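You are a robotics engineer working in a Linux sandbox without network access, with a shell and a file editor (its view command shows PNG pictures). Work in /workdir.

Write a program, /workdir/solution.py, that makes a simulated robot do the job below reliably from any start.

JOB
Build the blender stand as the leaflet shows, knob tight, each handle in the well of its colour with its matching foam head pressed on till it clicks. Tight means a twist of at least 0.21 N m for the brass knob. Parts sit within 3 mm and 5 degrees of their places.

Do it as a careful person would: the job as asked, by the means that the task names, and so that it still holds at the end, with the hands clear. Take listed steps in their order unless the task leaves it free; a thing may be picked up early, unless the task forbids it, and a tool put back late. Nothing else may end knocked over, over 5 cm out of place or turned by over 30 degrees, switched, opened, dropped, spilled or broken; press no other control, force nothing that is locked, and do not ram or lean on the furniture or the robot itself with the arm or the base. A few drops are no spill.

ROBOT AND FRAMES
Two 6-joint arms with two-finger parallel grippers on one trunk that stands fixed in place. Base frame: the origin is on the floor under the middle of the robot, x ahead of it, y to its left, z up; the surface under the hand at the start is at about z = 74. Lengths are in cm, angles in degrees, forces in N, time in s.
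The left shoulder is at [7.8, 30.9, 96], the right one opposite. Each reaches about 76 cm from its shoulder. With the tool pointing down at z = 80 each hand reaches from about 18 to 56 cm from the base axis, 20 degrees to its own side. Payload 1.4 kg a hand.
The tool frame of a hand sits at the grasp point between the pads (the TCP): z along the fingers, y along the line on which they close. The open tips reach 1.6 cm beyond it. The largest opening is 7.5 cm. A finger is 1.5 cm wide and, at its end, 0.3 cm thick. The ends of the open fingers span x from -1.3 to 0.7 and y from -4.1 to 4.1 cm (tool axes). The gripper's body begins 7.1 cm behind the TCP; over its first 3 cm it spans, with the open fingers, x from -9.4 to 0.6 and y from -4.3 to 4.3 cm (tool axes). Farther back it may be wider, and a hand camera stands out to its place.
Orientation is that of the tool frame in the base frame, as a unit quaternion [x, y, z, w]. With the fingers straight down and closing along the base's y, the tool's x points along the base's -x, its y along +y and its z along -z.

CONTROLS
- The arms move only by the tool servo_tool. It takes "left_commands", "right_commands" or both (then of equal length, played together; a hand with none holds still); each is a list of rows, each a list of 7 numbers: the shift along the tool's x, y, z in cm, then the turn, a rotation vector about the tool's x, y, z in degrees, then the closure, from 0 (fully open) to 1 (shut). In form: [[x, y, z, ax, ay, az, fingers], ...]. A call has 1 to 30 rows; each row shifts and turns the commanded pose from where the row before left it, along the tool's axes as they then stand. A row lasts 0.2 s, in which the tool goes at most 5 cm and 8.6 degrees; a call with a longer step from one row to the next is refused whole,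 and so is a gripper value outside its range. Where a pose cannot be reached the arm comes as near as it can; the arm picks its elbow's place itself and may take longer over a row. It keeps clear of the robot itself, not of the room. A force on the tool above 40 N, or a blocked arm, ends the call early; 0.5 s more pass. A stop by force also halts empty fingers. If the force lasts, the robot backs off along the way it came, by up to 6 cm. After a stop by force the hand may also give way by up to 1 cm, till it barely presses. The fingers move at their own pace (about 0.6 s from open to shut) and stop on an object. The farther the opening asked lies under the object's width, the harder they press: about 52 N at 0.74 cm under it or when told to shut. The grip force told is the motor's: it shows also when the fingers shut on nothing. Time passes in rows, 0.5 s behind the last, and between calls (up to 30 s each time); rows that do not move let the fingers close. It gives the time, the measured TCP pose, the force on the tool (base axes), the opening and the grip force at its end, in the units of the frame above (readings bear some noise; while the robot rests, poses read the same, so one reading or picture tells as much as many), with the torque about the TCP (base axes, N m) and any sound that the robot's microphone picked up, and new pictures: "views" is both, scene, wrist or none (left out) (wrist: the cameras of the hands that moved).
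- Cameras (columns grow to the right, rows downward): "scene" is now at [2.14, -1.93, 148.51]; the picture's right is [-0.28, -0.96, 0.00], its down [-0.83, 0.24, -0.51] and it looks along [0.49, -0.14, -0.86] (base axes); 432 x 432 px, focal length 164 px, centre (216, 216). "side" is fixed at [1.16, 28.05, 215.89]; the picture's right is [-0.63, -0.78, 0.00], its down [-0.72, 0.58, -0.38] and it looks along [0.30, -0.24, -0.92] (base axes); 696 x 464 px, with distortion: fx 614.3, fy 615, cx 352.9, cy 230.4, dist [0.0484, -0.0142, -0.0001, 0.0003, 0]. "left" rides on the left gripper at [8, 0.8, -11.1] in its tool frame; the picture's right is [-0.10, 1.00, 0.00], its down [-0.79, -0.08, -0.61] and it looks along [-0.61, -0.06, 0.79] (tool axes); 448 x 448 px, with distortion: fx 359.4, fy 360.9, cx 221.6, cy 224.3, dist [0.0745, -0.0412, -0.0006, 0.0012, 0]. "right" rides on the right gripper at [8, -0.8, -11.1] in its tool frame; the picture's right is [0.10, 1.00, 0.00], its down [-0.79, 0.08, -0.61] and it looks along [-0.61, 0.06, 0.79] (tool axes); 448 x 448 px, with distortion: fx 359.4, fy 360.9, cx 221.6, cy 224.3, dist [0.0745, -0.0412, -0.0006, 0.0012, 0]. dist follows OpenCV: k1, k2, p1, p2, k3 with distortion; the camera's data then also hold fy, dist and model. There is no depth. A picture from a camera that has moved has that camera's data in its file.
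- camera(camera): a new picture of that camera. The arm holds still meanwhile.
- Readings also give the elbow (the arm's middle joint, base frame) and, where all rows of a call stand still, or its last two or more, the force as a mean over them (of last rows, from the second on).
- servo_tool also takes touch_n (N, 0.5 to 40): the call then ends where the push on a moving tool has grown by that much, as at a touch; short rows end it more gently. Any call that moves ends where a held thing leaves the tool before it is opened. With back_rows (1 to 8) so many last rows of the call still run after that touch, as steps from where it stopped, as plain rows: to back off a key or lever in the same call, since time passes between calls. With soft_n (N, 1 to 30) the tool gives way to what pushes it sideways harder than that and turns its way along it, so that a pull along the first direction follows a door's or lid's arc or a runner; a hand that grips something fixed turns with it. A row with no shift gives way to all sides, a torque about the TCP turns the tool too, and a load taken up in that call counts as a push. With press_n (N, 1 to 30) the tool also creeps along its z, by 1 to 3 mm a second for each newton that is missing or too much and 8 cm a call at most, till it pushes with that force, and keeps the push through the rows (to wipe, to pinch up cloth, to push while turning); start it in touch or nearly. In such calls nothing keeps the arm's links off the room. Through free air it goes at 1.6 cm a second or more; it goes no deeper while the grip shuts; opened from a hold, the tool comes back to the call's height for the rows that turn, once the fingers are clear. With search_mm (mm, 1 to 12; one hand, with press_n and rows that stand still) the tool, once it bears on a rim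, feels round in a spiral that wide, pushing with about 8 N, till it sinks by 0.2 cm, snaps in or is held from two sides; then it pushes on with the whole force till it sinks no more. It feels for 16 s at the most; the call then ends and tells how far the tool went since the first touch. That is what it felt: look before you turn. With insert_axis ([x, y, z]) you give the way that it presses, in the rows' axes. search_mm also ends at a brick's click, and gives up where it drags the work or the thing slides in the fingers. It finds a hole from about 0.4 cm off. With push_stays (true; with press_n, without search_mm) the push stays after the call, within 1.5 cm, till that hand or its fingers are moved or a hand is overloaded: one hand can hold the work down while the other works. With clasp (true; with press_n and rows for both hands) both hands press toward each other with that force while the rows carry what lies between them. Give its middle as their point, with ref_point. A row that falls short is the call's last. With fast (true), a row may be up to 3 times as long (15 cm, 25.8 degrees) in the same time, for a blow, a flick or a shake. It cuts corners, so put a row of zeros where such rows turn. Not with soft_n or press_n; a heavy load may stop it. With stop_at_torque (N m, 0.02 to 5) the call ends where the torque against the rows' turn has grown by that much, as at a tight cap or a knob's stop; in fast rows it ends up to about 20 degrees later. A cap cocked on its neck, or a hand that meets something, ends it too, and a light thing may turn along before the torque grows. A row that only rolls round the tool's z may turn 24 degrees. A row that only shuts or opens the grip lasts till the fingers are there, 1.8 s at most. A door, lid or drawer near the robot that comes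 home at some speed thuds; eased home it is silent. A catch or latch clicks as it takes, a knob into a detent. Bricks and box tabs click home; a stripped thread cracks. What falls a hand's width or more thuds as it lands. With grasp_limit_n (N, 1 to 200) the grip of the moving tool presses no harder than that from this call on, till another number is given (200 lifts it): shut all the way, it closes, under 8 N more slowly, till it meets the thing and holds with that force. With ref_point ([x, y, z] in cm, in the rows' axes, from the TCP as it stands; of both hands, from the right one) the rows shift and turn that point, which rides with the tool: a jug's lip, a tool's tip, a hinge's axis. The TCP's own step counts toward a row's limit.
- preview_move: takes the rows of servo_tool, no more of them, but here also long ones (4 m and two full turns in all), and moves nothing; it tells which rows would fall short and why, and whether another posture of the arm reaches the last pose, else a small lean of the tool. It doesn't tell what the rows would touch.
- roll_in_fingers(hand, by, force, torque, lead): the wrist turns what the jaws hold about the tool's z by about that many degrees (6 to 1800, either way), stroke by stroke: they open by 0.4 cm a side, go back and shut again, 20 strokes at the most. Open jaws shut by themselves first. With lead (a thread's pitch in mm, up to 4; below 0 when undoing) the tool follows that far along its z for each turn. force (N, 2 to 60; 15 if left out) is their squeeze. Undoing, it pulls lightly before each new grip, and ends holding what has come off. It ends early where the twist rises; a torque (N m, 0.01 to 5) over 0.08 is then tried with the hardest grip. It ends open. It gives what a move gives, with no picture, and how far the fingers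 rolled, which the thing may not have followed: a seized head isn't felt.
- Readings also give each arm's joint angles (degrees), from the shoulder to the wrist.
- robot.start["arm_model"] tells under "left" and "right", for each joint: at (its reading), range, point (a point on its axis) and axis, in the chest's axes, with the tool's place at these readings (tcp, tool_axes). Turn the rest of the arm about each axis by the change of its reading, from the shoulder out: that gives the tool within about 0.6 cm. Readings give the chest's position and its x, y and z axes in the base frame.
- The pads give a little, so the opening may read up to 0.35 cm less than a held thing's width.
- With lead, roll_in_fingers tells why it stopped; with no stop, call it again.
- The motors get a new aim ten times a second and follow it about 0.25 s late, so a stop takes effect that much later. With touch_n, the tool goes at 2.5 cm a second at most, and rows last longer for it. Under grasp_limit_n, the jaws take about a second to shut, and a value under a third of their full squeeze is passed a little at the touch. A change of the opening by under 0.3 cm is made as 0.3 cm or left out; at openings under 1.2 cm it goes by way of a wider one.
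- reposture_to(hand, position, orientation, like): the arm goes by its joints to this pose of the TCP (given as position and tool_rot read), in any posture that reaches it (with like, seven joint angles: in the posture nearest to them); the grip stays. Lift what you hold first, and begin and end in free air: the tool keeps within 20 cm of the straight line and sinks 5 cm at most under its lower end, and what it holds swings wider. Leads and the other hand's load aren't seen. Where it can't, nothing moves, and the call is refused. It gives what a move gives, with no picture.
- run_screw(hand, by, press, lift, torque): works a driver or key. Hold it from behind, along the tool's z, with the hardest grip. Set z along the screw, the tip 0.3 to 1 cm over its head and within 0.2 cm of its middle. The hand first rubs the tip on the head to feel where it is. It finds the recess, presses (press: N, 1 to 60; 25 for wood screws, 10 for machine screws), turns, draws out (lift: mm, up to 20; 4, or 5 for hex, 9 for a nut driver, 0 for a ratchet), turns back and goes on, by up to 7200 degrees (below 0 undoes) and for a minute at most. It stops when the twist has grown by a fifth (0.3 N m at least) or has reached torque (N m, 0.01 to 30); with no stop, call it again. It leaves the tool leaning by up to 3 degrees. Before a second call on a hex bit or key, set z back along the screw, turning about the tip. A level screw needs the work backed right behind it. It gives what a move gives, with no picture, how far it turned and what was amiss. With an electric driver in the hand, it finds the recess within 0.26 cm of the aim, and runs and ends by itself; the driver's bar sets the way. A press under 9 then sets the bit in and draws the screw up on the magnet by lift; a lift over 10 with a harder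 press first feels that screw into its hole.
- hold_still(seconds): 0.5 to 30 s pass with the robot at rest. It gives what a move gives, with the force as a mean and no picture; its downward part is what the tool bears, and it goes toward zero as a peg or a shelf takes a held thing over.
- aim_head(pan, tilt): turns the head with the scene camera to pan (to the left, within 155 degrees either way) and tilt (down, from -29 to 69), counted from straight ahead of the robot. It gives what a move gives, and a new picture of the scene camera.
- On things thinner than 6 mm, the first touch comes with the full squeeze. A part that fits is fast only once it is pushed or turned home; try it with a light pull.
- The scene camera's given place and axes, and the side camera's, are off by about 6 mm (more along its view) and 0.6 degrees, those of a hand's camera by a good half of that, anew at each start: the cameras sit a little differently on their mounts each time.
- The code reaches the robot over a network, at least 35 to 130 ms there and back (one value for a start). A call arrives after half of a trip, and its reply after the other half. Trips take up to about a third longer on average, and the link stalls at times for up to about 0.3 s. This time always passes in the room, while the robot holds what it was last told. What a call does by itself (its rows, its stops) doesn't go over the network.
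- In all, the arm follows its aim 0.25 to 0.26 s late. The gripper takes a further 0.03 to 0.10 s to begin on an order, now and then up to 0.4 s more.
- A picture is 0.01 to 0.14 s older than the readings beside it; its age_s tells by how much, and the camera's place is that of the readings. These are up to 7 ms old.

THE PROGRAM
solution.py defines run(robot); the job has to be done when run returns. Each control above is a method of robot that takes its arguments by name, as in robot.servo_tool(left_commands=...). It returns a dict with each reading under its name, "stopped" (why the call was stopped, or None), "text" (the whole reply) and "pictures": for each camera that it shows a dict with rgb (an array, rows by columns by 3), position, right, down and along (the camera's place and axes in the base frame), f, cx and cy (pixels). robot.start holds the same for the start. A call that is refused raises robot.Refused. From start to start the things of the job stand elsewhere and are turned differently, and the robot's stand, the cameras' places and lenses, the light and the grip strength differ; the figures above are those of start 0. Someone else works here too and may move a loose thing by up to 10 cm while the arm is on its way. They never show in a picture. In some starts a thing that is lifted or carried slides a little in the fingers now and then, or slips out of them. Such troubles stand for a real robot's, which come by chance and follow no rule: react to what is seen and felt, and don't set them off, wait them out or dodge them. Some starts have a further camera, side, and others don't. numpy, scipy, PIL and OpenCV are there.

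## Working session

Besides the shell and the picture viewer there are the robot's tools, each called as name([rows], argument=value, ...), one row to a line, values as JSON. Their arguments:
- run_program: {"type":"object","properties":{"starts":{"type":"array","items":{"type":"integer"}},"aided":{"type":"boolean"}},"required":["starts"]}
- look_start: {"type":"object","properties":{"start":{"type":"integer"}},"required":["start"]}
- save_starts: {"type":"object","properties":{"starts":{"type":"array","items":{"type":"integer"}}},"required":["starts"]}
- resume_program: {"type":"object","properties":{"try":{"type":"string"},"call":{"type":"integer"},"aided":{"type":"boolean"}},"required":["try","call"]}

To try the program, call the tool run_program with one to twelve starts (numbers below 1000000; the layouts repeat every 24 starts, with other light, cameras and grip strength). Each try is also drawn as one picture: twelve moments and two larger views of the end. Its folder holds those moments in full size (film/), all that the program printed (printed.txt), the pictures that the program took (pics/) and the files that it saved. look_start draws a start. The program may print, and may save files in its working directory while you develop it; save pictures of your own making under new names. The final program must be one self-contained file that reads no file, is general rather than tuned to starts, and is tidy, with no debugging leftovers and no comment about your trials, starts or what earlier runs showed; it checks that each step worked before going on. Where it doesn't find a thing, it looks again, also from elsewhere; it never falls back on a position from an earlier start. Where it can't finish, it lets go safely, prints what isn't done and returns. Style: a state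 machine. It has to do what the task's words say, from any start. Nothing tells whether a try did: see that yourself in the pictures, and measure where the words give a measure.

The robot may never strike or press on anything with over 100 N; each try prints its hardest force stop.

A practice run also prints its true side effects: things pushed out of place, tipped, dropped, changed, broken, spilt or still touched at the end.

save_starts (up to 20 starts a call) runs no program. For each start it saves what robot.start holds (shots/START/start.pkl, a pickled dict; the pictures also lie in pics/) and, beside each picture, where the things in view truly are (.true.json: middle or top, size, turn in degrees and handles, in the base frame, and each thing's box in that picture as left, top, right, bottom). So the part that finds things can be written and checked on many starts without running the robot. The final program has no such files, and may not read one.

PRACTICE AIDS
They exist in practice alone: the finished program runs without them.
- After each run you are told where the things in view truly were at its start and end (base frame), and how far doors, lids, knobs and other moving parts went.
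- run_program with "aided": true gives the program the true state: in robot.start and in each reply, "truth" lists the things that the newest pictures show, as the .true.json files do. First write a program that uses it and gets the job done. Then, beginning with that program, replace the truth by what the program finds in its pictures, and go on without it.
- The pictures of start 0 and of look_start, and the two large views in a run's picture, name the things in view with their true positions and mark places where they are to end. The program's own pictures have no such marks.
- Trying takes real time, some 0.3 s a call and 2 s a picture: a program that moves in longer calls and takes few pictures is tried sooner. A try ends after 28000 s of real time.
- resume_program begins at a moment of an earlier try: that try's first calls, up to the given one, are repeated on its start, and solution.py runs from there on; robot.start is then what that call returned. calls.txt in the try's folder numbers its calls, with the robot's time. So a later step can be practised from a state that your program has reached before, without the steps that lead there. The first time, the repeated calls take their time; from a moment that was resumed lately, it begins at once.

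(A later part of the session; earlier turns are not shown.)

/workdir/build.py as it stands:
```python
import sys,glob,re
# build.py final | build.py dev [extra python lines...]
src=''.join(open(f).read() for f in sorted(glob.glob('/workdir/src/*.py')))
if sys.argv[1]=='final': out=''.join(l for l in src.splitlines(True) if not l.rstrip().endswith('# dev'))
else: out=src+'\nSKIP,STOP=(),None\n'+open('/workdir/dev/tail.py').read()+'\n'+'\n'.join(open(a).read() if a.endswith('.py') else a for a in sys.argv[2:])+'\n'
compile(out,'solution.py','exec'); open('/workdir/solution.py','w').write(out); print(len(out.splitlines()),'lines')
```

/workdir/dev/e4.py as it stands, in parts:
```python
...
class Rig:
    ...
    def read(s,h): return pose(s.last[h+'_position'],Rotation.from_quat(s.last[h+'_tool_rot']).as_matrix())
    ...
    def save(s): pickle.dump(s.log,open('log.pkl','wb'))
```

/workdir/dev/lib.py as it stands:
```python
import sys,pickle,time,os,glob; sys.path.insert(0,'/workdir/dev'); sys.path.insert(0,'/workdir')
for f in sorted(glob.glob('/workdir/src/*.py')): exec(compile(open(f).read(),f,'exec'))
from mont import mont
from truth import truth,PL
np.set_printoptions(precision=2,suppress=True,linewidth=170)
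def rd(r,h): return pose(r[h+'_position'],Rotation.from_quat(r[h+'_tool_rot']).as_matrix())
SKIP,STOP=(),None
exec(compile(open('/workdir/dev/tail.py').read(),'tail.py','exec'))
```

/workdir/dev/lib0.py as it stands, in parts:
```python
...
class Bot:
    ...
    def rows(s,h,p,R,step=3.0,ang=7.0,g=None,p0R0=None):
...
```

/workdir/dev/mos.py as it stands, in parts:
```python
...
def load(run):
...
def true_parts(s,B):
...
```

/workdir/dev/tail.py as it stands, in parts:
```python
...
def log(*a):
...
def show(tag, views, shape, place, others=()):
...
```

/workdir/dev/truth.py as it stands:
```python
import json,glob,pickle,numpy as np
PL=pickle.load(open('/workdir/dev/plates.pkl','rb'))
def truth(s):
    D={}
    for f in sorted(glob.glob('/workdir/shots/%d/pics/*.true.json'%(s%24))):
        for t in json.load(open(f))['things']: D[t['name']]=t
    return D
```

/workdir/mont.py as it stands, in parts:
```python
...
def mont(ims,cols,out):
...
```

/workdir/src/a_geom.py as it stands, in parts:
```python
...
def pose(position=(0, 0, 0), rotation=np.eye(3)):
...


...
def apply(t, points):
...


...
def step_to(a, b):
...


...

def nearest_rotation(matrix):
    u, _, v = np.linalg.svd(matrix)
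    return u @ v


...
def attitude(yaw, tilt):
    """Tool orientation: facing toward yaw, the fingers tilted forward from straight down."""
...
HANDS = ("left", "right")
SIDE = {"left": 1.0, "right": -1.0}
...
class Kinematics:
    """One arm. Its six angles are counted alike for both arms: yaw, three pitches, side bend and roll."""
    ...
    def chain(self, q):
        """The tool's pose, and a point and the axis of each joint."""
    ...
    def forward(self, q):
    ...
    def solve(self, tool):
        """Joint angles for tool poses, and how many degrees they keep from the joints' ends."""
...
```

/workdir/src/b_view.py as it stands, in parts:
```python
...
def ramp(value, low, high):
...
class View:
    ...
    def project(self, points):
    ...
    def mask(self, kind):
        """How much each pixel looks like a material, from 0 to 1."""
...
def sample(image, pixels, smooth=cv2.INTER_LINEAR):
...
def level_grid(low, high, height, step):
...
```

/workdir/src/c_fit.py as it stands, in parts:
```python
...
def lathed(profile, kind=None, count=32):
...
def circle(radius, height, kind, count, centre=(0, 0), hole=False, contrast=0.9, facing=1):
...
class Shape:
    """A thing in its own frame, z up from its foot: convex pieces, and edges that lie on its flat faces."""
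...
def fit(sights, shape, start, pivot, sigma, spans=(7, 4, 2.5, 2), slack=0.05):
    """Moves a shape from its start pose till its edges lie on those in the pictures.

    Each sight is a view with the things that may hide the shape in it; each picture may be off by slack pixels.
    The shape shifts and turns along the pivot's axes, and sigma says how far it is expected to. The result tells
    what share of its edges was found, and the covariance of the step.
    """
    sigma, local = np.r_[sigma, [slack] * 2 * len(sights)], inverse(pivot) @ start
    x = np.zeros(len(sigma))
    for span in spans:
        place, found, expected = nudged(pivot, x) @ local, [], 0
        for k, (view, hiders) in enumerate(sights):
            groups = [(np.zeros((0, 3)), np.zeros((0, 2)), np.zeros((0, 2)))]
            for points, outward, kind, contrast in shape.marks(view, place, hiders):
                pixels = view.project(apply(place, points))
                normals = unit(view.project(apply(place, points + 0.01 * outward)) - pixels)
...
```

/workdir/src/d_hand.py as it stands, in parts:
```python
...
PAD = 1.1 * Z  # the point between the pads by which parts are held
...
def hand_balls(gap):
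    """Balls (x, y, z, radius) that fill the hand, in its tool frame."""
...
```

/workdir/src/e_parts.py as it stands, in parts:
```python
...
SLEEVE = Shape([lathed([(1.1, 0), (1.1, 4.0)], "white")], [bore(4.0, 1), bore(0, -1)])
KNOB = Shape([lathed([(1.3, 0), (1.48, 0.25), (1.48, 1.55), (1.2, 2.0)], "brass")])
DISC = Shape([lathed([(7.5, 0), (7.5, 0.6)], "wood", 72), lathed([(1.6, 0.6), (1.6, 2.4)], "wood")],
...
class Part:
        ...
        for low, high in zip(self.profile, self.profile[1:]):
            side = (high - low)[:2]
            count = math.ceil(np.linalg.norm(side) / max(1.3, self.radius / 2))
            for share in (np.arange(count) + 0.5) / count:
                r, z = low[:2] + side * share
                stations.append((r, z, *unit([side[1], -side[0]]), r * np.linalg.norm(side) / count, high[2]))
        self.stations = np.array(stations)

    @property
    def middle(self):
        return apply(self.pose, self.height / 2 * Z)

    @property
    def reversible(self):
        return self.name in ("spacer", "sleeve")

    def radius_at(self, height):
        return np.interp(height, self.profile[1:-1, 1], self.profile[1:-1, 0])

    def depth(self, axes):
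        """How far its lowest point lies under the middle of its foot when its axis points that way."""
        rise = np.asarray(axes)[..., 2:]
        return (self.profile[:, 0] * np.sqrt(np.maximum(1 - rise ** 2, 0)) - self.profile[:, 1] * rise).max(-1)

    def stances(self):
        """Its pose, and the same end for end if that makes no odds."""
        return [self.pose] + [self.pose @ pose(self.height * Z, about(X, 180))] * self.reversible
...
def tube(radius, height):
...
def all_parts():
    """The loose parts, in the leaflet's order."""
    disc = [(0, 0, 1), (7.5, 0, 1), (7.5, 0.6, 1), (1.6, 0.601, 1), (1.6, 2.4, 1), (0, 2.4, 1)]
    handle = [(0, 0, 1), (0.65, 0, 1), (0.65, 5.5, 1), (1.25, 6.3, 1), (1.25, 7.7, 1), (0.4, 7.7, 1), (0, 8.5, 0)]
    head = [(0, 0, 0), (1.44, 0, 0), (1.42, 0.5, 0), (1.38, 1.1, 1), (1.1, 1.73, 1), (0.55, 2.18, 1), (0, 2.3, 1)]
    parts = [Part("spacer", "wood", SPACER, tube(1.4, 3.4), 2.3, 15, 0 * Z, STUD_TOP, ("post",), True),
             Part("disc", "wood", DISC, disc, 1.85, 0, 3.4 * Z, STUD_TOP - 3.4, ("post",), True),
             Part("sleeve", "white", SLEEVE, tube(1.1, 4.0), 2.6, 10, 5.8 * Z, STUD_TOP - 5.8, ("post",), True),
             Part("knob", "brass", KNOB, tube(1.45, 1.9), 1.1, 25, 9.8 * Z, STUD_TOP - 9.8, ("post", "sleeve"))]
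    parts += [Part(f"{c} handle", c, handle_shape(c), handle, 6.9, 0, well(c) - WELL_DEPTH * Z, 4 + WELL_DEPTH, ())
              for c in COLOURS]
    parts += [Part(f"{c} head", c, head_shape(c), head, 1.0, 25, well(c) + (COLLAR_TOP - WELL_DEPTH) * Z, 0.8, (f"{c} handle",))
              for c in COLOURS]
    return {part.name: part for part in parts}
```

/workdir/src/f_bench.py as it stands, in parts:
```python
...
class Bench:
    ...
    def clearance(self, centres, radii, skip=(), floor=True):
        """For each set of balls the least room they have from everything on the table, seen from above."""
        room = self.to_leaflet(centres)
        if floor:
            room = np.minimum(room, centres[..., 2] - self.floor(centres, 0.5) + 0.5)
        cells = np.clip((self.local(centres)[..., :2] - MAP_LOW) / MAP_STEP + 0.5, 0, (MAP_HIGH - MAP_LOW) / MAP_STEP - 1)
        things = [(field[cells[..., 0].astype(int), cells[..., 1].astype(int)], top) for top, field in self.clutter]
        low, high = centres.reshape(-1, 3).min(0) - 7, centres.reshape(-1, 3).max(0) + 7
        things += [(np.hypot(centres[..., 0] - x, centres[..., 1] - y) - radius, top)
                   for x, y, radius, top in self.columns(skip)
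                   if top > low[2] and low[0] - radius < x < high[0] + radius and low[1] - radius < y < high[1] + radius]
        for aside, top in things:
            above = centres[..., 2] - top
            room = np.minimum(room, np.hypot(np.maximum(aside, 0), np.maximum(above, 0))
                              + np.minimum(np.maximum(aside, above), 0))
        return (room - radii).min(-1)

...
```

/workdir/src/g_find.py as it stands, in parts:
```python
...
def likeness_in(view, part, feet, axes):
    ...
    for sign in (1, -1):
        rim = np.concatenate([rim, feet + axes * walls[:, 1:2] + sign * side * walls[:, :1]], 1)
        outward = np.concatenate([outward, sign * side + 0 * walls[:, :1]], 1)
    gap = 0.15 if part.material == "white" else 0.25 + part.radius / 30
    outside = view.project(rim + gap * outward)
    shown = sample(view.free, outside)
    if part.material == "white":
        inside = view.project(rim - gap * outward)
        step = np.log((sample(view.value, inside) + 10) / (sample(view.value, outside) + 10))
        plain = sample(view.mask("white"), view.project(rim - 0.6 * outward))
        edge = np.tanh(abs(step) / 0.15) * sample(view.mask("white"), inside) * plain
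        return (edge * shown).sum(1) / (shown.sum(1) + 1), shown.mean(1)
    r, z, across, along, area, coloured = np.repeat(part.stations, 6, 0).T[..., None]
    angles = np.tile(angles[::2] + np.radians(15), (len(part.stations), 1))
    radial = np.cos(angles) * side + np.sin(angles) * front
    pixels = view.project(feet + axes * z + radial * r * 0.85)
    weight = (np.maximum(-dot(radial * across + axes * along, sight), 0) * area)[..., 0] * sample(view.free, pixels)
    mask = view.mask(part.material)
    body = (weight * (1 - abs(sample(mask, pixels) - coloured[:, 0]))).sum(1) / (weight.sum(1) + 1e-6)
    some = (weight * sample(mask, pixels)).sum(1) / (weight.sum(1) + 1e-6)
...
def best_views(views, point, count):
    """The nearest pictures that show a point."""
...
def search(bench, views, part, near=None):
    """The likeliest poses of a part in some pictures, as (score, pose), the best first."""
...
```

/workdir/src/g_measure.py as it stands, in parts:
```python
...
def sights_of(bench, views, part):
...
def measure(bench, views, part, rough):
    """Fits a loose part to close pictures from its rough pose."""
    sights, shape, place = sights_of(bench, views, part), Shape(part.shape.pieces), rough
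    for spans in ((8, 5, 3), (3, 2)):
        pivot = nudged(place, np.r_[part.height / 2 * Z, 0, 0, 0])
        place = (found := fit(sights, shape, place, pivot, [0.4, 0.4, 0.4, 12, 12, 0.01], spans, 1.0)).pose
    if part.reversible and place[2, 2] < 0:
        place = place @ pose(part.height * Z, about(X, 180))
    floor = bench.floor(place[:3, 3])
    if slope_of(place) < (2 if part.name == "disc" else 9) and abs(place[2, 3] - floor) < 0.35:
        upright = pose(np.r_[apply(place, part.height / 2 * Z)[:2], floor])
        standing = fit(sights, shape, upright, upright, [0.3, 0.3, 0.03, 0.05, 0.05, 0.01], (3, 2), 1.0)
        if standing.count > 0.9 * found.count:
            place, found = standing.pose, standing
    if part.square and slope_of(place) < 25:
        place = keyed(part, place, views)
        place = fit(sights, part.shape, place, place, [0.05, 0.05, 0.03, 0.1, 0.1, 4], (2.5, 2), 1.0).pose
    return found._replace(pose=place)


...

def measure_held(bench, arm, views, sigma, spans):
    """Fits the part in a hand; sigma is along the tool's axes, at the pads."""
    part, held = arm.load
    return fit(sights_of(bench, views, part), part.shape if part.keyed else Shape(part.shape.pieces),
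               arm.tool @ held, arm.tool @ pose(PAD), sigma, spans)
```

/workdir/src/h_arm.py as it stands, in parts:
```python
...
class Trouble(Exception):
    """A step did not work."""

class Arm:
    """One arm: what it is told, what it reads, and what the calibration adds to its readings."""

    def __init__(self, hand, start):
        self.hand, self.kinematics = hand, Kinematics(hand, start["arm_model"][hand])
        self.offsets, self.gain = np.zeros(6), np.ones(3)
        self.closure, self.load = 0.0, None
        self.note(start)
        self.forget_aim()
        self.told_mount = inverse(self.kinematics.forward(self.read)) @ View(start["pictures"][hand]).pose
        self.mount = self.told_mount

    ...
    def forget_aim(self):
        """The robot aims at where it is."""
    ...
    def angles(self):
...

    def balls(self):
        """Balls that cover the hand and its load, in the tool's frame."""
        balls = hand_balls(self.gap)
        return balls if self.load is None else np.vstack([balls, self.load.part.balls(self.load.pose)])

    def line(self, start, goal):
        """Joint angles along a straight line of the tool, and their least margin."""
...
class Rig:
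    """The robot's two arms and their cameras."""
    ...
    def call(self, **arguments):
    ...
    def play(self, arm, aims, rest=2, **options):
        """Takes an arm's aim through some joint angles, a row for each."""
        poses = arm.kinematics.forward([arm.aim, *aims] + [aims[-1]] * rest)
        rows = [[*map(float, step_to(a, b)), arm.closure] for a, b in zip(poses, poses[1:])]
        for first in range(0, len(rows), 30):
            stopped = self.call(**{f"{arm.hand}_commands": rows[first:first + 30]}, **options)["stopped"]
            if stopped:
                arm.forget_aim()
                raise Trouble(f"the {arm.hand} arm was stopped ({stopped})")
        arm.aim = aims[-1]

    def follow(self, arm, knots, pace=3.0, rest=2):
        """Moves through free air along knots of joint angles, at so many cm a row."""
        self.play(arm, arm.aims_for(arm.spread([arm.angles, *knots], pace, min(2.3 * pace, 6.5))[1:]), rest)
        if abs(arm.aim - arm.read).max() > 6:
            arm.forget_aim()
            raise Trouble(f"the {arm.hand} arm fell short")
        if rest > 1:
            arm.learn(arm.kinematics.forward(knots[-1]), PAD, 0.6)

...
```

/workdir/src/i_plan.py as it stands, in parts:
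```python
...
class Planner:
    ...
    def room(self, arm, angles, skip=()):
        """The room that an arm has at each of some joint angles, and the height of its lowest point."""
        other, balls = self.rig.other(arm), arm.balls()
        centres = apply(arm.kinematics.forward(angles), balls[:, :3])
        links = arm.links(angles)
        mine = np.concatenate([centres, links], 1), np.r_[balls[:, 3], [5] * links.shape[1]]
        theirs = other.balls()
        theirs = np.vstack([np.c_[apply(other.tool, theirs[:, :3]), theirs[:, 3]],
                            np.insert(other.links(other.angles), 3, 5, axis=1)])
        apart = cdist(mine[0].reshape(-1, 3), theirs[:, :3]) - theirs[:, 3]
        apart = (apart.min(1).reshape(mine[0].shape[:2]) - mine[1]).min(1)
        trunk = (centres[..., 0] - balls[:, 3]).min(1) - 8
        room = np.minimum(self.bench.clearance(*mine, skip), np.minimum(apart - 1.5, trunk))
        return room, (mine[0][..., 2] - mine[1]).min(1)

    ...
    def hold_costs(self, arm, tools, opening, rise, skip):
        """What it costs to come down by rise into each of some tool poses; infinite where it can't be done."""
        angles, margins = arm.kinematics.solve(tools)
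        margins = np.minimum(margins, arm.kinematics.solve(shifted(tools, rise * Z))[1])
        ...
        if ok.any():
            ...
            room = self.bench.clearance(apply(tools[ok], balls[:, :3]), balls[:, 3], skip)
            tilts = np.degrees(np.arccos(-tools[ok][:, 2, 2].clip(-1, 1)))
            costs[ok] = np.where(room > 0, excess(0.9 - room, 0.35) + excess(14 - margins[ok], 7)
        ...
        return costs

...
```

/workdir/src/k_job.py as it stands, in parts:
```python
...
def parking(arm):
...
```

View /workdir/v/show.png

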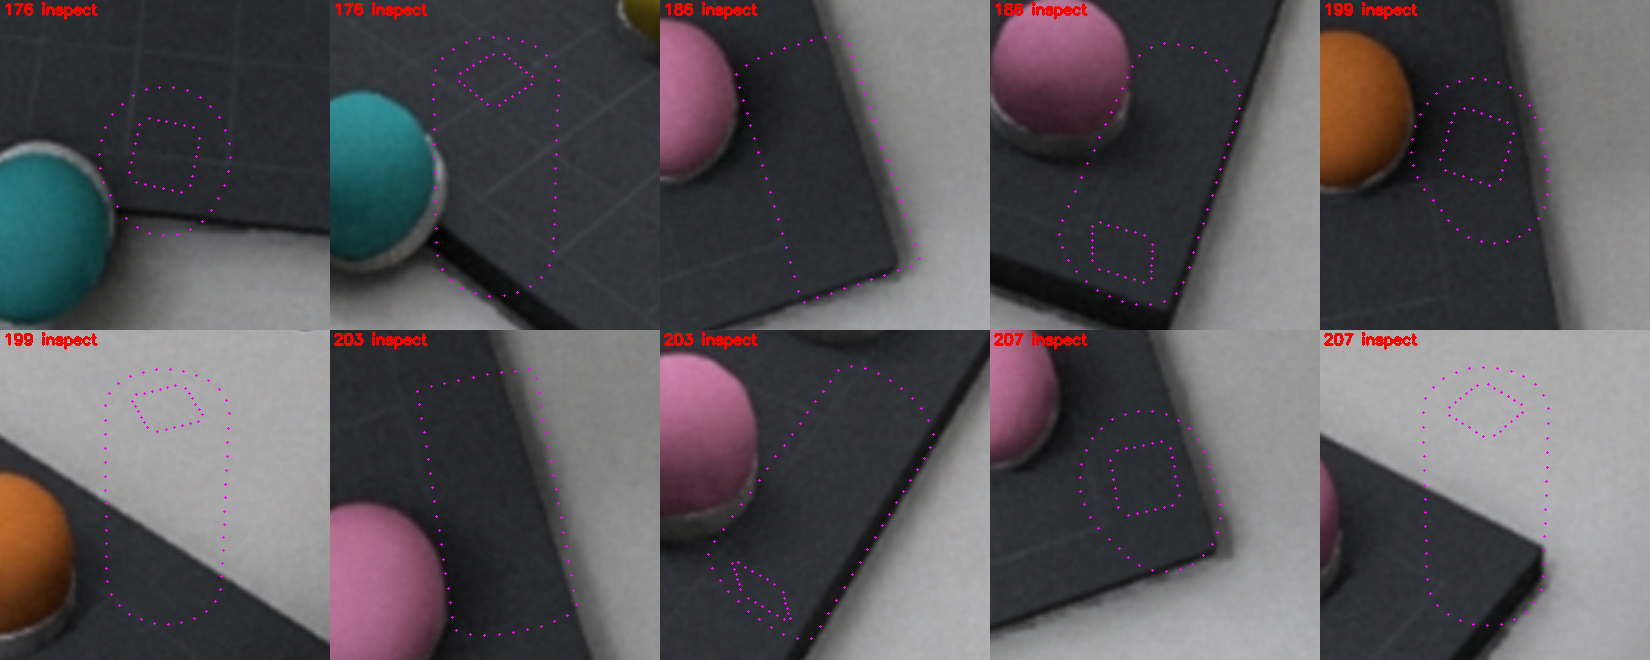

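```bash
cd /workdir/dev; cat > w1.py <<'E'
from mos import *
for s in (0,1,2,3,4,8,10,11,12,14,16,17):
    B,V=load('/workdir/runs/008_start%d'%s); T=true_parts(s,B); P,t,_=T['sleeve']; c=P[:3,3]
    vs=best_views(V,c,6); out=[]
    for v in vs:
        pts=c+np.random.default_rng(0).normal(size=(60,3))*.4
        out.append(np.percentile(sample(v.value,v.project(pts)),[20,70]).astype(int))
    m=[]
    for v in V:
        px=v.project(apply(B,level_grid((-20,-30),(10,30),-1.8,2).reshape(-1,3))); ok=sample(v.free,px)>.99
        if ok.sum()>30: m.append(int(np.median(sample(v.value,px)[ok])))
    print(s,t,' '.join('%d-%d'%tuple(o) for o in out),'| mat',min(m),int(np.median(m)),max(m))
E
python w1.py
cat > x3.py <<'E'
def run(robot):
    rig=Rig(robot); rng=np.random.default_rng(int(robot.start['left_position'][0]*100)%1000); out=[]
    for arm in rig.arms: rig.follow(arm,[arm.kinematics.solve(parking(arm))[0]])
    for arm in rig.arms:
        home=pose([38,25*SIDE[arm.hand],95],attitude(0,20)); rig.follow(arm,[arm.kinematics.solve(home)[0]])
        n=0
        while n<150:
            T=pose([rng.uniform(14,45),SIDE[arm.hand]*rng.uniform(-15,58),rng.uniform(76,104)],attitude(rng.uniform(-110,110),rng.uniform(-40,75)))
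            q,m=arm.kinematics.solve(T)
            if m<2 or arm.line(home,T)[1]<1: continue
            w=arm.kinematics.chain(q)[1][4]
            if np.hypot(*(w-arm.kinematics.root)[:2])>22 and w[0]>16 and rng.random()<.9: continue
            n+=1; r=robot.preview_move(**{arm.hand+'_commands':[[*map(float,step_to(arm.kinematics.forward(arm.aim),T)),0]]})
            out.append((arm.hand,q,r['text']))
        rig.follow(arm,[arm.kinematics.solve(parking(arm))[0]])
    pickle.dump(out,open('prev.pkl','wb'))
E
cd ..; python build.py dev dev/x3.py
```

```text
0 90 200-209 231-255 95-183 185-242 135-172 | mat 57 67 166
1 0 83-92 87-98 71-77 79-87 78-91 83-94 | mat 55 77 181
2 90 179-222 119-184 | mat 58 80 153
3 0 105-142 77-85 88-101 | mat 60 66 127
4 0 74-143 85-103 91-99 | mat 53 96 160
8 0 74-99 70-79 89-153 71-79 73-81 84-91 | mat 50 62 154
10 0 76-215 77-138 74-78 87-91 | mat 59 96 169
11 0 98-131 85-95 95-108 80-85 86-109 91-108 | mat 53 88 173
12 0 103-221 0-174 88-93 19-107 80-89 | mat 55 78 180
14 90 186-219 181-221 185-229 225-239 183-213 181-214 | mat 56 71 160
16 0 76-84 74-85 83-99 77-103 81-95 89-102 | mat 54 65 139
17 51 185-201 163-193 214-222 216-230 215-240 150-186 | mat 60 66 155
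1867 lines
```

run_program(starts=[3,7])

```text
start 3: the program ran to its end; ended at 41 s after 306 calls; force stops 0; side effects: none; picture: runs/014_start3/film.png
truly, at the start (base frame, cm): thick spacer middle [53.4, 20.2, 76.5], turned 153.0 degrees; holed disc middle [54.8, -41.1, 76.0], turned -176.0 degrees; slim sleeve middle [31.8, 0.0, 76.8], turned -103.0 degrees; red blender handle middle [36.3, 26.7, 79.0], turned 131.0 degrees; orange blender handle middle [31.4, -5.7, 79.0], turned 161.0 degrees; yellow blender handle middle [40.8, 8.7, 79.0], turned 110.0 degrees; green blender handle middle [63.3, 10.3, 79.0], turned -4.0 degrees; teal blender handle middle [31.9, 8.7, 79.0], turned -177.0 degrees; blue blender handle middle [49.3, 8.9, 79.0], turned 39.0 degrees; purple blender handle middle [42.8, 18.9, 79.0], turned 87.0 degrees; pink blender handle middle [48.1, 13.8, 79.0], turned 16.0 degrees; brass knob middle [36.6, 2.1, 75.8], turned 75.0 degrees; red foam head middle [57.7, -22.6, 75.9], turned 8.0 degrees; orange foam head middle [40.5, -37.5, 75.9], turned -90.0 degrees; yellow foam head middle [38.5, -26.4, 75.9], turned 173.0 degrees; green foam head middle [42.0, -22.2, 75.9], turned 1.0 degrees
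truly, at the end (base frame, cm): thick spacer middle [53.4, 20.2, 76.5], turned 153.0 degrees; holed disc middle [54.8, -41.1, 76.0], turned -176.0 degrees; slim sleeve middle [31.8, 0.0, 76.8], turned -103.0 degrees; red blender handle middle [36.3, 26.7, 79.0], turned 131.0 degrees; orange blender handle middle [31.4, -5.7, 79.0], turned 161.0 degrees; yellow blender handle middle [40.8, 8.7, 79.0], turned 110.0 degrees; green blender handle middle [63.3, 10.3, 79.0], turned -4.0 degrees; teal blender handle middle [31.9, 8.7, 79.0], turned -177.0 degrees; blue blender handle middle [49.3, 8.9, 79.0], turned 39.0 degrees; purple blender handle middle [42.8, 18.9, 79.0], turned 87.0 degrees; pink blender handle middle [48.1, 13.8, 79.0], turned 16.0 degrees; brass knob middle [36.6, 2.1, 75.8], turned 75.0 degrees; red foam head middle [57.7, -22.6, 75.9], turned 8.0 degrees; orange foam head middle [40.5, -37.5, 75.9], turned -90.0 degrees; yellow foam head middle [38.5, -26.4, 75.9], turned 173.0 degrees; green foam head middle [42.0, -22.2, 75.9], turned 1.0 degrees

start 7: the program ran to its end; ended at 30 s after 306 calls; force stops 0; side effects: none; picture: runs/014_start7/film.png
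truly, at the start (base frame, cm): thick spacer middle [56.0, 28.7, 76.5], turned -52.0 degrees; holed disc middle [49.5, -20.5, 76.0], turned -90.0 degrees; slim sleeve middle [50.3, 27.9, 76.8], turned -104.0 degrees; red blender handle middle [34.1, 28.8, 79.0], turned 67.0 degrees; orange blender handle middle [36.9, 24.3, 79.0], turned -90.0 degrees; yellow blender handle middle [34.1, 16.8, 79.0], turned 36.0 degrees; green blender handle middle [43.2, 23.1, 79.0], turned 124.0 degrees; teal blender handle middle [45.1, 31.3, 79.0], turned -41.0 degrees; blue blender handle middle [46.1, 17.8, 79.0], turned 155.0 degrees; purple blender handle middle [29.0, 37.8, 78.2], turned 27.0 degrees; pink blender handle middle [27.5, 18.4, 79.0], turned 52.0 degrees; brass knob middle [53.0, 18.0, 75.8], turned -90.0 degrees; red foam head middle [23.8, 4.2, 75.6], turned 153.0 degrees; orange foam head middle [35.0, -31.8, 75.7], turned -176.0 degrees; yellow foam head middle [30.0, -5.3, 75.9], turned -140.0 degrees; green foam head middle [29.5, -20.7, 75.9], turned -1.0 degrees
truly, at the end (base frame, cm): thick spacer middle [56.0, 28.7, 76.5], turned -52.0 degrees; holed disc middle [49.5, -20.5, 76.0], turned -90.0 degrees; slim sleeve middle [50.3, 27.9, 76.8], turned -104.0 degrees; red blender handle middle [34.1, 28.8, 79.0], turned 67.0 degrees; orange blender handle middle [36.9, 24.3, 79.0], turned -90.0 degrees; yellow blender handle middle [34.1, 16.8, 79.0], turned 36.0 degrees; green blender handle middle [43.2, 23.1, 79.0], turned 124.0 degrees; teal blender handle middle [45.1, 31.3, 79.0], turned -41.0 degrees; blue blender handle middle [46.1, 17.8, 79.0], turned 155.0 degrees; purple blender handle middle [29.0, 37.8, 78.2], turned 27.0 degrees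; pink blender handle middle [27.5, 18.4, 79.0], turned 52.0 degrees; brass knob middle [53.0, 18.0, 75.8], turned -90.0 degrees; red foam head middle [23.8, 4.2, 75.6], turned 153.0 degrees; orange foam head middle [35.0, -31.8, 75.7], turned -176.0 degrees; yellow foam head middle [30.0, -5.3, 75.9], turned -140.0 degrees; green foam head middle [29.5, -20.7, 75.9], turned -1.0 degrees
```

```bash
cd /workdir/dev; cat > w2.py <<'E'
from mos import *
ims=[]
for s in (0,1,2,3,4,8,10,11,12,14,16,17):
    B,V=load('/workdir/runs/008_start%d'%s); T=true_parts(s,B); P,t,_=T['sleeve']; c=P[:3,3]
    for view in best_views(V,c,4):
        size=150; px=view.project(c); k=size/2/(4.5*view.focal[0]/np.linalg.norm(c-view.eye))
        M=np.array([[-k,0,size/2+k*px[0]],[0,-k,size/2+k*px[1]]])
        im=cv2.warpAffine(np.clip(view.rgb,0,255).astype(np.uint8)[...,::-1].copy(),M,(size,size),flags=cv2.INTER_CUBIC); cv2.putText(im,str(s),(3,14),0,.5,(0,0,255),2); ims.append(im)
mont(ims,11,'/workdir/v/show.png')
E
python w2.py; python - <<'E'
from lib import *
import re
D=[x for s in (3,7) for x in pickle.load(open('/workdir/runs/014_start%d/prev.pkl'%s,'rb'))]
print(D[0][2][:400])
import collections
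C=collections.Counter(re.sub(r'[\d.\-]+','#',t)[:170] for _,_,t in D)
for k,v in C.most_common(8): print(v,k)
E
```

```text
every row is in reach
438 every row is in reach
46 left hand would fall short: row # (row #: the arm would meet the robot's body; short by # cm and # degrees; no clear posture reaches the last pose from here)
39 right hand would fall short: row # (row #: the arm would meet the robot's body; short by # cm and # degrees; no clear posture reaches the last pose from here)
33 left hand would fall short: row # (row #: the arm would meet the robot's body; short by # cm and # degrees; no clear posture reaches the last pose from here; it does with
32 right hand would fall short: row # (row #: the arm would meet the robot's body; short by # cm and # degrees; no clear posture reaches the last pose from here; it does wit
8 right hand would fall short: row # (row #: the arm would meet the robot's body; short by # cm and # degrees; another posture of the arm reaches the last pose)
4 left hand would fall short: row # (row #: the arm would meet the robot's body; short by # cm and # degrees; another posture of the arm reaches the last pose)
```

View /workdir/v/show.png

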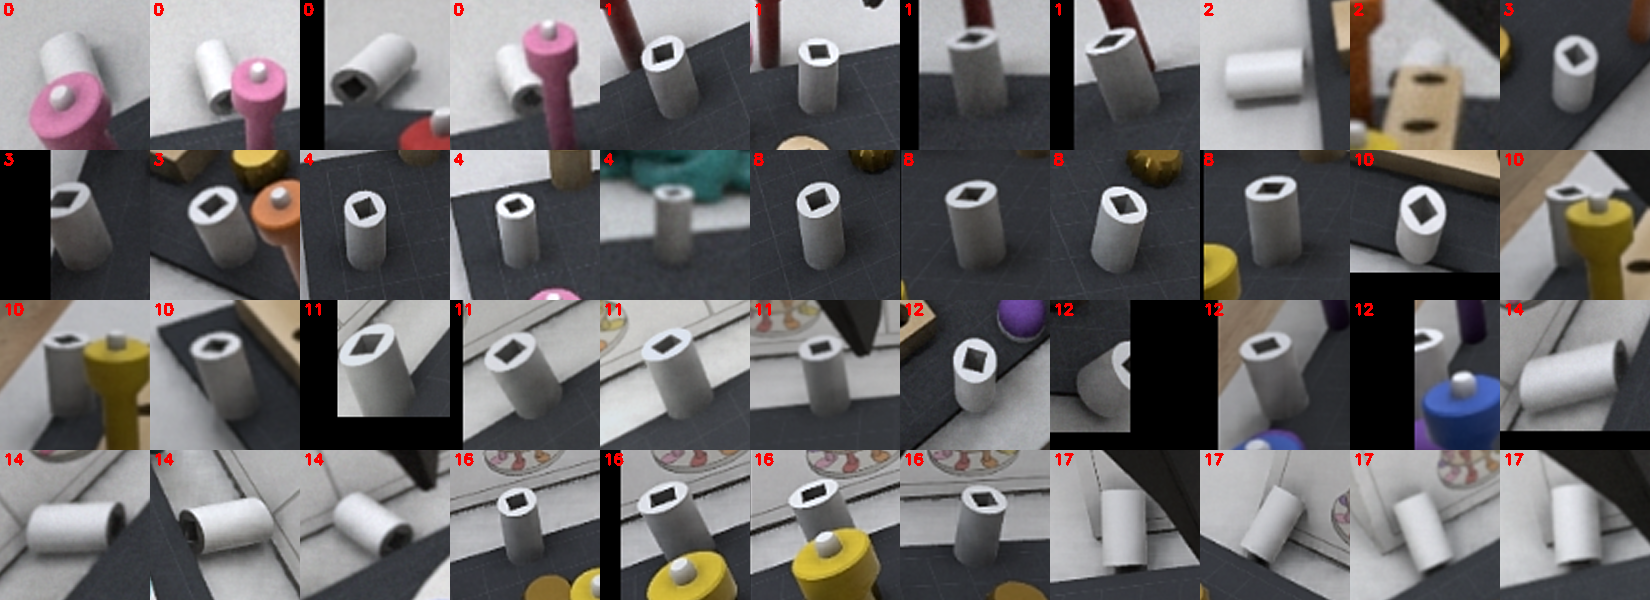

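```bash
cd /workdir/dev; cat plot.py; cat > sc.py <<'E'
from lib import *
import re
D=[x for s in (3,7) for x in pickle.load(open('/workdir/runs/014_start%d/prev.pkl'%s,'rb'))]
st=pickle.load(open('/workdir/shots/0/start.pkl','rb')); K={h:Kinematics(h,st['arm_model'][h]) for h in HANDS}
R=[]
for h,q,t in D:
    T,P,A=K[h].chain(q); bad='fall short' in t; m=re.search(r'short by ([\d.]+)',t)
    S=np.array([1,SIDE[h],1]); back=apply(T,[-4.4,0,-20])
    R.append((bad,float(m.group(1)) if m else 0,*(P[3]*S),*(P[4]*S),*(apply(T,[-4.4,0,-7])*S),*(T[:3,3]*S),*(apply(T,[8,0,-11])*S),*q))
R=np.array(R); bad=R[:,0]>0
im=np.full((700,1500,3),255,np.uint8)
for k,(c,name) in enumerate(((2,'bend'),(5,'wrist'),(8,'rail'))):
    for r in R:
        p=(int(k*500+60+r[c]*10),int(600-r[c+1]*9)); cv2.circle(im,p,3,(0,0,255) if r[0] else (0,160,0),-1)
    cv2.circle(im,(k*500+120,600-270),5,(0,0,0),-1); cv2.putText(im,name,(k*500+20,20),0,.6,(0,0,0),1)
    for x in range(0,40,10): cv2.line(im,(k*500+60+x*10,0),(k*500+60+x*10,700),(200,200,200))
    for y in range(-10,60,10): cv2.line(im,(k*500,600-y*9),(k*500+480,600-y*9),(200,200,200))
cv2.imwrite('/workdir/v/show.png',im); np.save('/tmp/sc.npy',R)
E
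python sc.py
```

```text
import cv2,numpy as np
def scatter(x,y,c=None,title='',size=260,line=False):
    im=np.full((size,size,3),255,np.uint8); x=np.asarray(x,float); y=np.asarray(y,float)
    xl,xh,yl,yh=x.min(),x.max(),y.min(),y.max()
    f=lambda a,b:(int(15+(a-xl)/(xh-xl+1e-9)*(size-30)),int(size-15-(b-yl)/(yh-yl+1e-9)*(size-45)))
    cv2.line(im,f(xl,0),f(xh,0),(200,200,200)); cv2.line(im,f(0,yl),f(0,yh),(200,200,200))
    cols=[(255,0,0),(0,0,255),(0,160,0),(0,160,200),(200,0,200),(0,0,0)]
    for i,(a,b) in enumerate(zip(x,y)):
        cv2.circle(im,f(a,b),2,cols[int(c[i])%6] if c is not None else cols[0],-1)
        if line and i: cv2.line(im,f(x[i-1],y[i-1]),f(a,b),(150,150,150))
    cv2.putText(im,'%s x%.1f..%.1f y%.2f..%.2f'%(title,xl,xh,yl,yh),(2,12),0,.38,(0,0,0)); return im
```

View /workdir/v/show.png

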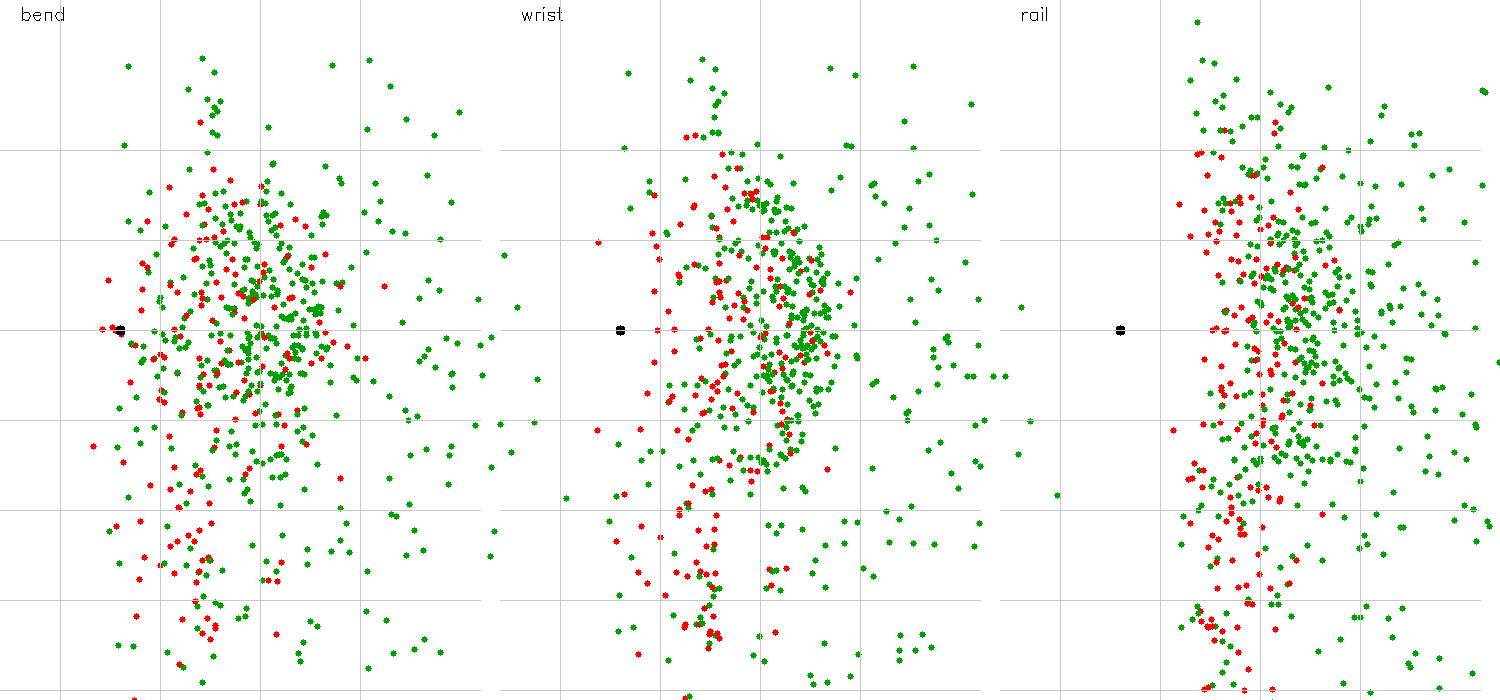

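```bash
cd /workdir/dev; cat > sc2.py <<'E'
import numpy as np,cv2
from scipy.optimize import differential_evolution
R=np.load('/tmp/sc.npy'); bad=R[:,0]>0
P=R[:,2:17].reshape(-1,5,3)
def model(x):
    # box x<x0,z<z0 ; column at root radius c up to z1 ; radii per point
    r=x[4:9]
    def sd(a,b): return np.hypot(np.maximum(a,0),np.maximum(b,0))+np.minimum(np.maximum(a,b),0)
    box=sd(P[...,0]-x[0],P[...,2]-x[1]); col=sd(np.hypot(P[...,0]-6,P[...,1]-30)-x[2],P[...,2]-x[3])
    return (np.minimum(box,col)-r).min(1)
f=lambda x: np.logaddexp(0,np.where(bad,1,-1)*model(x)/.5).sum()
r=differential_evolution(f,[(0,25),(70,110),(0,15),(85,130)]+[(0,10)]*5,seed=1,tol=1e-3,maxiter=300)
print(r.x.round(1),r.fun); m=model(r.x); print('bad with m>0',np.sort(m[bad])[-14:].round(1),'good with m<0',np.sort(m[~bad])[:10].round(1))
np.set_printoptions(precision=0,suppress=True,linewidth=200)
for i in np.flatnonzero(bad&(m>1)): print(R[i,1],R[i,2:14],R[i,17:])
im=np.full((520,1500,3),255,np.uint8)
for k,(c,name) in enumerate(((2,'bend'),(5,'wrist'),(8,'rail'))):
    for r in R: cv2.circle(im,(int(k*500+60+r[c]*10),int(500-(r[c+2]-74)*9)),3,(0,0,255) if r[0] else (0,160,0),-1)
    for x in range(0,40,10): cv2.line(im,(k*500+60+x*10,0),(k*500+60+x*10,700),(200,200,200))
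    for y in range(80,130,10): cv2.line(im,(k*500,500-(y-74)*9),(k*500+480,500-(y-74)*9),(200,200,200))
cv2.imwrite('/workdir/v/show.png',im)
E
python sc2.py
```

```text
[ 18.3  85.8   8.5 102.    0.    1.6   4.5   1.5   0.2] 96.20255733955943
bad with m>0 [0.1 0.1 0.2 0.3 0.3 0.3 0.3 0.4 0.5 0.5 0.9 1.3 1.4 2.3] good with m<0 [-5.6 -4.7 -3.5 -2.8 -2.1 -1.1 -1.1 -1.1 -0.6 -0.4]
7.2 [  7.  28. 110.  11.  23. 107.  13.  14. 105.  14.   8.  99.] [ 55. -70. 163.  14. -22.  -7.]
0.4 [ 11.  30. 121.  15.  30. 114.  19.  31. 106.  19.  31.  98.] [  1. -51. 135.  68.  -8. -15.]
5.4 [ 12.  34. 112.  16.  37. 107.  18.  45. 101.  19.  47.  93.] [-36. -50. 155.  29.  29.  26.]
```

```bash
cd /workdir/dev; cat > sc3.py <<'E'
from lib import *
from scipy.optimize import differential_evolution
R=np.load('/tmp/sc.npy'); bad=R[:,0]>0; q=R[:,17:]
D=[x for s in (3,7) for x in pickle.load(open('/workdir/runs/014_start%d/prev.pkl'%s,'rb'))]
st=pickle.load(open('/workdir/shots/0/start.pkl','rb')); K={h:Kinematics(h,st['arm_model'][h]) for h in HANDS}
B=hand_balls(7.5)[[0,1,8,12,15,16,17,24,28,31,32,35,44,47,48,49,50,54,55]]
P=[]
for h,qq,t in D:
    T,J,A=K[h].chain(qq); P.append(np.vstack([apply(T,B[:,:3]),J[3],J[4]])*[1,SIDE[h],1])
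P=np.array(P); rad=np.r_[B[:,3],0,0]
def sd(*a):
    a=np.stack(a,-1); return np.linalg.norm(np.maximum(a,0),axis=-1)+np.minimum(a.max(-1),0)
def parts(x):
    r=rad.copy(); r[-2:]=x[-2:]
    return [(d-r).min(1) for d in (sd(P[...,0]-x[0],P[...,2]-x[1]), sd(np.hypot(P[...,0]-6,P[...,1]-30)-x[2],P[...,2]-x[3]), sd(P[...,0]-x[4],abs(P[...,1])-x[5],P[...,2]-x[6]))]
f=lambda x: np.minimum(np.logaddexp(0,np.where(bad,1,-1)*np.min(parts(x),0)/.4),4).sum()
r=differential_evolution(f,[(0,25),(70,110),(0,15),(85,130),(0,30),(0,50),(70,130),(0,8),(0,8)],seed=2,tol=1e-3,maxiter=120,popsize=12)
print(r.x.round(1),r.fun); m=np.min(parts(r.x),0); print('bad with m>0',np.sort(m[bad])[-14:].round(1),'good with m<0',np.sort(m[~bad])[:10].round(1),np.bincount(np.argmin(parts(r.x),0)[bad]))
np.set_printoptions(precision=0,suppress=True,linewidth=200)
for i in np.flatnonzero(bad&(m>1)|~bad&(m<-1)): print(bad[i],'%.1f'%m[i],R[i,1],R[i,2:14],R[i,17:])
E
time python sc3.py
```

```text
[16.2 84.9  6.7 99.5 16.1  5.8 87.3  1.2  2.2] 75.77442073570629
bad with m>0 [-0.   0.   0.   0.1  0.2  0.2  0.4  0.5  0.7  1.   1.1  1.1  2.2  2.5] good with m<0 [-4.  -3.8 -3.4 -3.3 -1.5 -1.2 -1.2 -1.1 -0.7 -0.3] [97 44 21]
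False -1.2 0.0 [ 15.  54. 106.  16.  55.  98.  23.  54.  92.  25.  54.  84.] [ 69.  10. 135.  23.  46.  73.]
False -3.3 0.0 [  6.  50. 104.   6.  50.  97.  15.  50.  93.  20.  50.  86.] [ 89.   2. 148.  33.  68.  93.]
False -3.4 0.0 [ 13.  48. 106.  14.  51. 100.  16.  56.  91.  16.  56.  83.] [ 69.  -4. 149.   4.   1.   2.]
False -1.1 0.0 [ 20.  44. 103.  19.  43.  96.  24.  37.  90.  26.  35.  83.] [ 45.   3. 149.  37.  52. 102.]
True 1.1 12.6 [ 11.  39. 112.  13.  44. 106.  16.  49.  99.  17.  50.  91.] [ 62. -37. 152.  25.  -1.  -1.]
True 2.2 7.2 [  7.  28. 110.  11.  23. 107.  13.  14. 105.  14.   8.  99.] [ 55. -70. 163.  14. -22.  -7.]
False -4.0 0.0 [ 14.  60. 107.  14.  60.  99.  14.  60.  90.  14.  55.  83.] [ 75.  19. 120.  42.   0. -16.]
False -1.5 0.0 [ 13.  34. 109.  17.  36. 103.  23.  35.  95.  23.  35.  87.] [ 28. -43. 161.  31.  19.  28.]
True 2.5 0.4 [ 11.  30. 121.  15.  30. 114.  19.  31. 106.  19.  31.  98.] [  1. -51. 135.  68.  -8. -15.]
False -1.2 0.0 [ 17.  32. 120.  17.  32. 112.  17.  32. 103.  17.  36.  96.] [ -13.  -38.  135.   83.   -3. -103.]
True 1.1 16.7 [  5.  35. 109.   4.  40. 103.  12.  44. 100.  16.  46.  93.] [-102.  -55.  164.   35.  -65.  -51.]
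False -3.8 0.0 [  7.  59. 102.   7.  59.  95.  13.  58.  88.  14.  58.  80.] [-88.  22. 128.  36. -40. -98.]
True 1.0 5.4 [ 12.  34. 112.  16.  37. 107.  18.  45. 101.  19.  47.  93.] [-36. -50. 155.  29.  29.  26.]
real	0m18.356s
user	0m17.621s
sys	0m1.361s
```

```bash
cd /workdir; python - <<'E'
import re
def sub(f,a,b,n=1):
    s=open(f).read(); assert s.count(a)>=1,(f,a); open(f,'w').write(s.replace(a,b) if n==0 else s.replace(a,b,n))
# parts
sub('src/e_parts.py','''KNOB = Shape([lathed([(1.3, 0), (1.48, 0.25), (1.48, 1.55), (1.2, 2.0)], "brass")])''',
'''KNOB = Shape([lathed([(1.48, 0.4), (1.48, 1.55), (1.2, 2.0)], "brass"), lathed([(1.0, 0), (1.0, 0.4)])],
             [circle(1.2, 2.0, "brass", 48, contrast=0)])''')
sub('src/e_parts.py','''    @property
    def reversible(self):''','''    @property
    def outline(self):
        """Its shape without what depends on its spin."""
        return Shape(self.shape.pieces) if self.square else self.shape

    @property
    def known_shape(self):
        return self.shape if self.keyed else self.outline

    @property
    def reversible(self):''')
sub('src/e_parts.py','tube(1.45, 1.9), 1.1, 25','tube(1.48, 1.95), 1.1, 25')
sub('src/g_measure.py','Shape(part.shape.pieces), rough','part.outline, rough')
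sub('src/g_measure.py','''    return fit(sights_of(bench, views, part), part.shape if part.keyed else Shape(part.shape.pieces),
               arm.tool @ held, arm.tool @ pose(PAD), sigma, spans)''','''    return fit(sights_of(bench, views, part), part.known_shape, arm.tool @ held, arm.tool @ pose(PAD), sigma, spans, slack)''')
sub('src/g_measure.py','def measure_held(bench, arm, views, sigma, spans):','def measure_held(bench, arm, views, sigma, spans, slack=0.05):')
sub('src/c_fit.py','np.r_[sigma, [slack] * 2 * len(sights)]','np.r_[sigma, np.repeat(np.ones(len(sights)) * slack, 2)]')
# white likeness
sub('src/g_find.py','''        step = np.log((sample(view.value, inside) + 10) / (sample(view.value, outside) + 10))
        plain = sample(view.mask("white"), view.project(rim - 0.6 * outward))
        edge = np.tanh(abs(step) / 0.15) * sample(view.mask("white"), inside) * plain
        return (edge * shown).sum(1) / (shown.sum(1) + 1), shown.mean(1)''',
'''        light = sample(view.value, inside)
        step = np.log((light + 10) / (sample(view.value, outside) + 10))
        deeper = view.project(rim - 0.6 * outward)
        edge = np.tanh(np.maximum(step, -step * ramp(light, 60, 85)) / 0.15) * sample(view.mask("white"), inside)
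        edge *= sample(view.mask("white"), deeper)
        lit = ramp(np.sort(np.c_[light, sample(view.value, deeper)], 1)[:, -3], 80, 120)
        return lit * (edge * shown).sum(1) / (shown.sum(1) + 1), shown.mean(1)''')
# own body
sub('src/h_arm.py','''    def balls(self):
        """Balls that cover the hand''','''    def own_room(self, angles, balls):
        """The room that balls in the tool's frame and the wrist have from the robot's front bar and the shoulder."""
        tools, joints, _ = self.kinematics.chain(angles)
        x, y, z = np.moveaxis(np.concatenate([apply(tools, balls[:, :3]), joints[..., 3:5, :]], -2), -1, 0)
        post = np.hypot(x - self.kinematics.root[0], y - self.kinematics.root[1])
        room = np.minimum(from_edge(x - 16.5, z - 85.5), from_edge(post - 7, z - 100)) - np.r_[balls[:, 3], 2.2, 2.2]
        return np.minimum(room.min(-1), (angles[..., 1] + 45) / 3)

    def balls(self):
        """Balls that cover the hand''')
sub('src/a_geom.py','''def nearest_rotation(''','''def from_edge(aside, above):
    """The distance from a block, given the distances from its side and from its top; negative within it."""
    return np.hypot(np.maximum(aside, 0), np.maximum(above, 0)) + np.minimum(np.maximum(aside, above), 0)


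def nearest_rotation(''')
sub('src/f_bench.py','''            above = centres[..., 2] - top
            room = np.minimum(room, np.hypot(np.maximum(aside, 0), np.maximum(above, 0))
                              + np.minimum(np.maximum(aside, above), 0))
''','''            room = np.minimum(room, from_edge(aside, centres[..., 2] - top))
''')
sub('src/i_plan.py','''        trunk = (centres[..., 0] - balls[:, 3]).min(1) - 8
        room = np.minimum(self.bench.clearance(*mine, skip), np.minimum(apart - 1.5, trunk))''',
'''        room = np.minimum(self.bench.clearance(*mine, skip), np.minimum(apart - 1.5, arm.own_room(angles, balls)))''')
sub('src/i_plan.py','''            tilts = np.degrees(np.arccos(-tools[ok]''','''            room = np.minimum(room, arm.own_room(angles[ok], balls) - 1)
            tilts = np.degrees(np.arccos(-tools[ok]''')
sub('src/h_arm.py','''class Arm:
    """One arm: what''','''class Stopped(Trouble):
    """The robot ended a move early."""


class Arm:
    """One arm: what''')
sub('src/h_arm.py','''            stopped = self.call(**{f"{arm.hand}_commands": rows[first:first + 30]}, **options)["stopped"]
            if stopped:
                arm.forget_aim()
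                raise Trouble(f"the {arm.hand} arm was stopped ({stopped})")
''','''            reply = self.call(**{f"{arm.hand}_commands": rows[first:first + 30]}, **options)
            if reply["stopped"]:
                arm.forget_aim()
                raise Stopped(f"the {arm.hand} arm was stopped ({reply['stopped']})")
            if "out of reach" in reply["text"]:
                arm.forget_aim()
                raise Trouble(f"the {arm.hand} arm fell short")
''')
sub('src/h_arm.py','''        if abs(arm.aim - arm.read).max() > 6:
            arm.forget_aim()
            raise Trouble(f"the {arm.hand} arm fell short")
''','')
E
grep -l "out of reach" runs/*/log.txt | head; grep -h "TEXT" runs/01[0-3]*/log.txt | cut -c6-200 | sort | uniq -c | sort -rn | head; python - <<'E'
import pickle,glob,re,collections
C=collections.Counter()
for f in glob.glob('/workdir/runs/0*/log.pkl'):
    try: L=pickle.load(open(f,'rb'))
    except Exception: continue
    for l in L:
        r=l[-1] if isinstance(l[-1],dict) else None
        if r and 'text' in r:
            for x in r['text'].split('\n'):
                if not re.match(r'(t:|left_|right_|chest|head pan)',x): C[re.sub(r'-?[\d.]+','#',x)[:200]]+=1
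for k,v in C.most_common(20): print(v,k)
E
```

```text
      1    TEXT stopped in row 8 (right hand): the held thing left the tool; the commanded pose is now the measured one [heard: thud stopped in row 8 (right hand): the held thing left the tool; the comma
827 left joints allow a turn about the tool's z of: [#, #]
705 right joints allow a turn about the tool's z of: [#, #]
1 taken
1 right hand out of reach, approached as far as the arm can: row # (row #: the arm would meet the robot's body; short by # cm and # degrees)
1 heard: thud
1 stopped in row # (right hand): the held thing left the tool; the commanded pose is now the measured one
1 left hand out of reach, approached as far as the arm can: row # (row #: the arm can't take that pose from this posture; short by # cm and # degrees)
1 left hand out of reach, approached as far as the arm can: row # (row #: joint # at its end (# is at the shoulder); short by # cm and # degrees)
```

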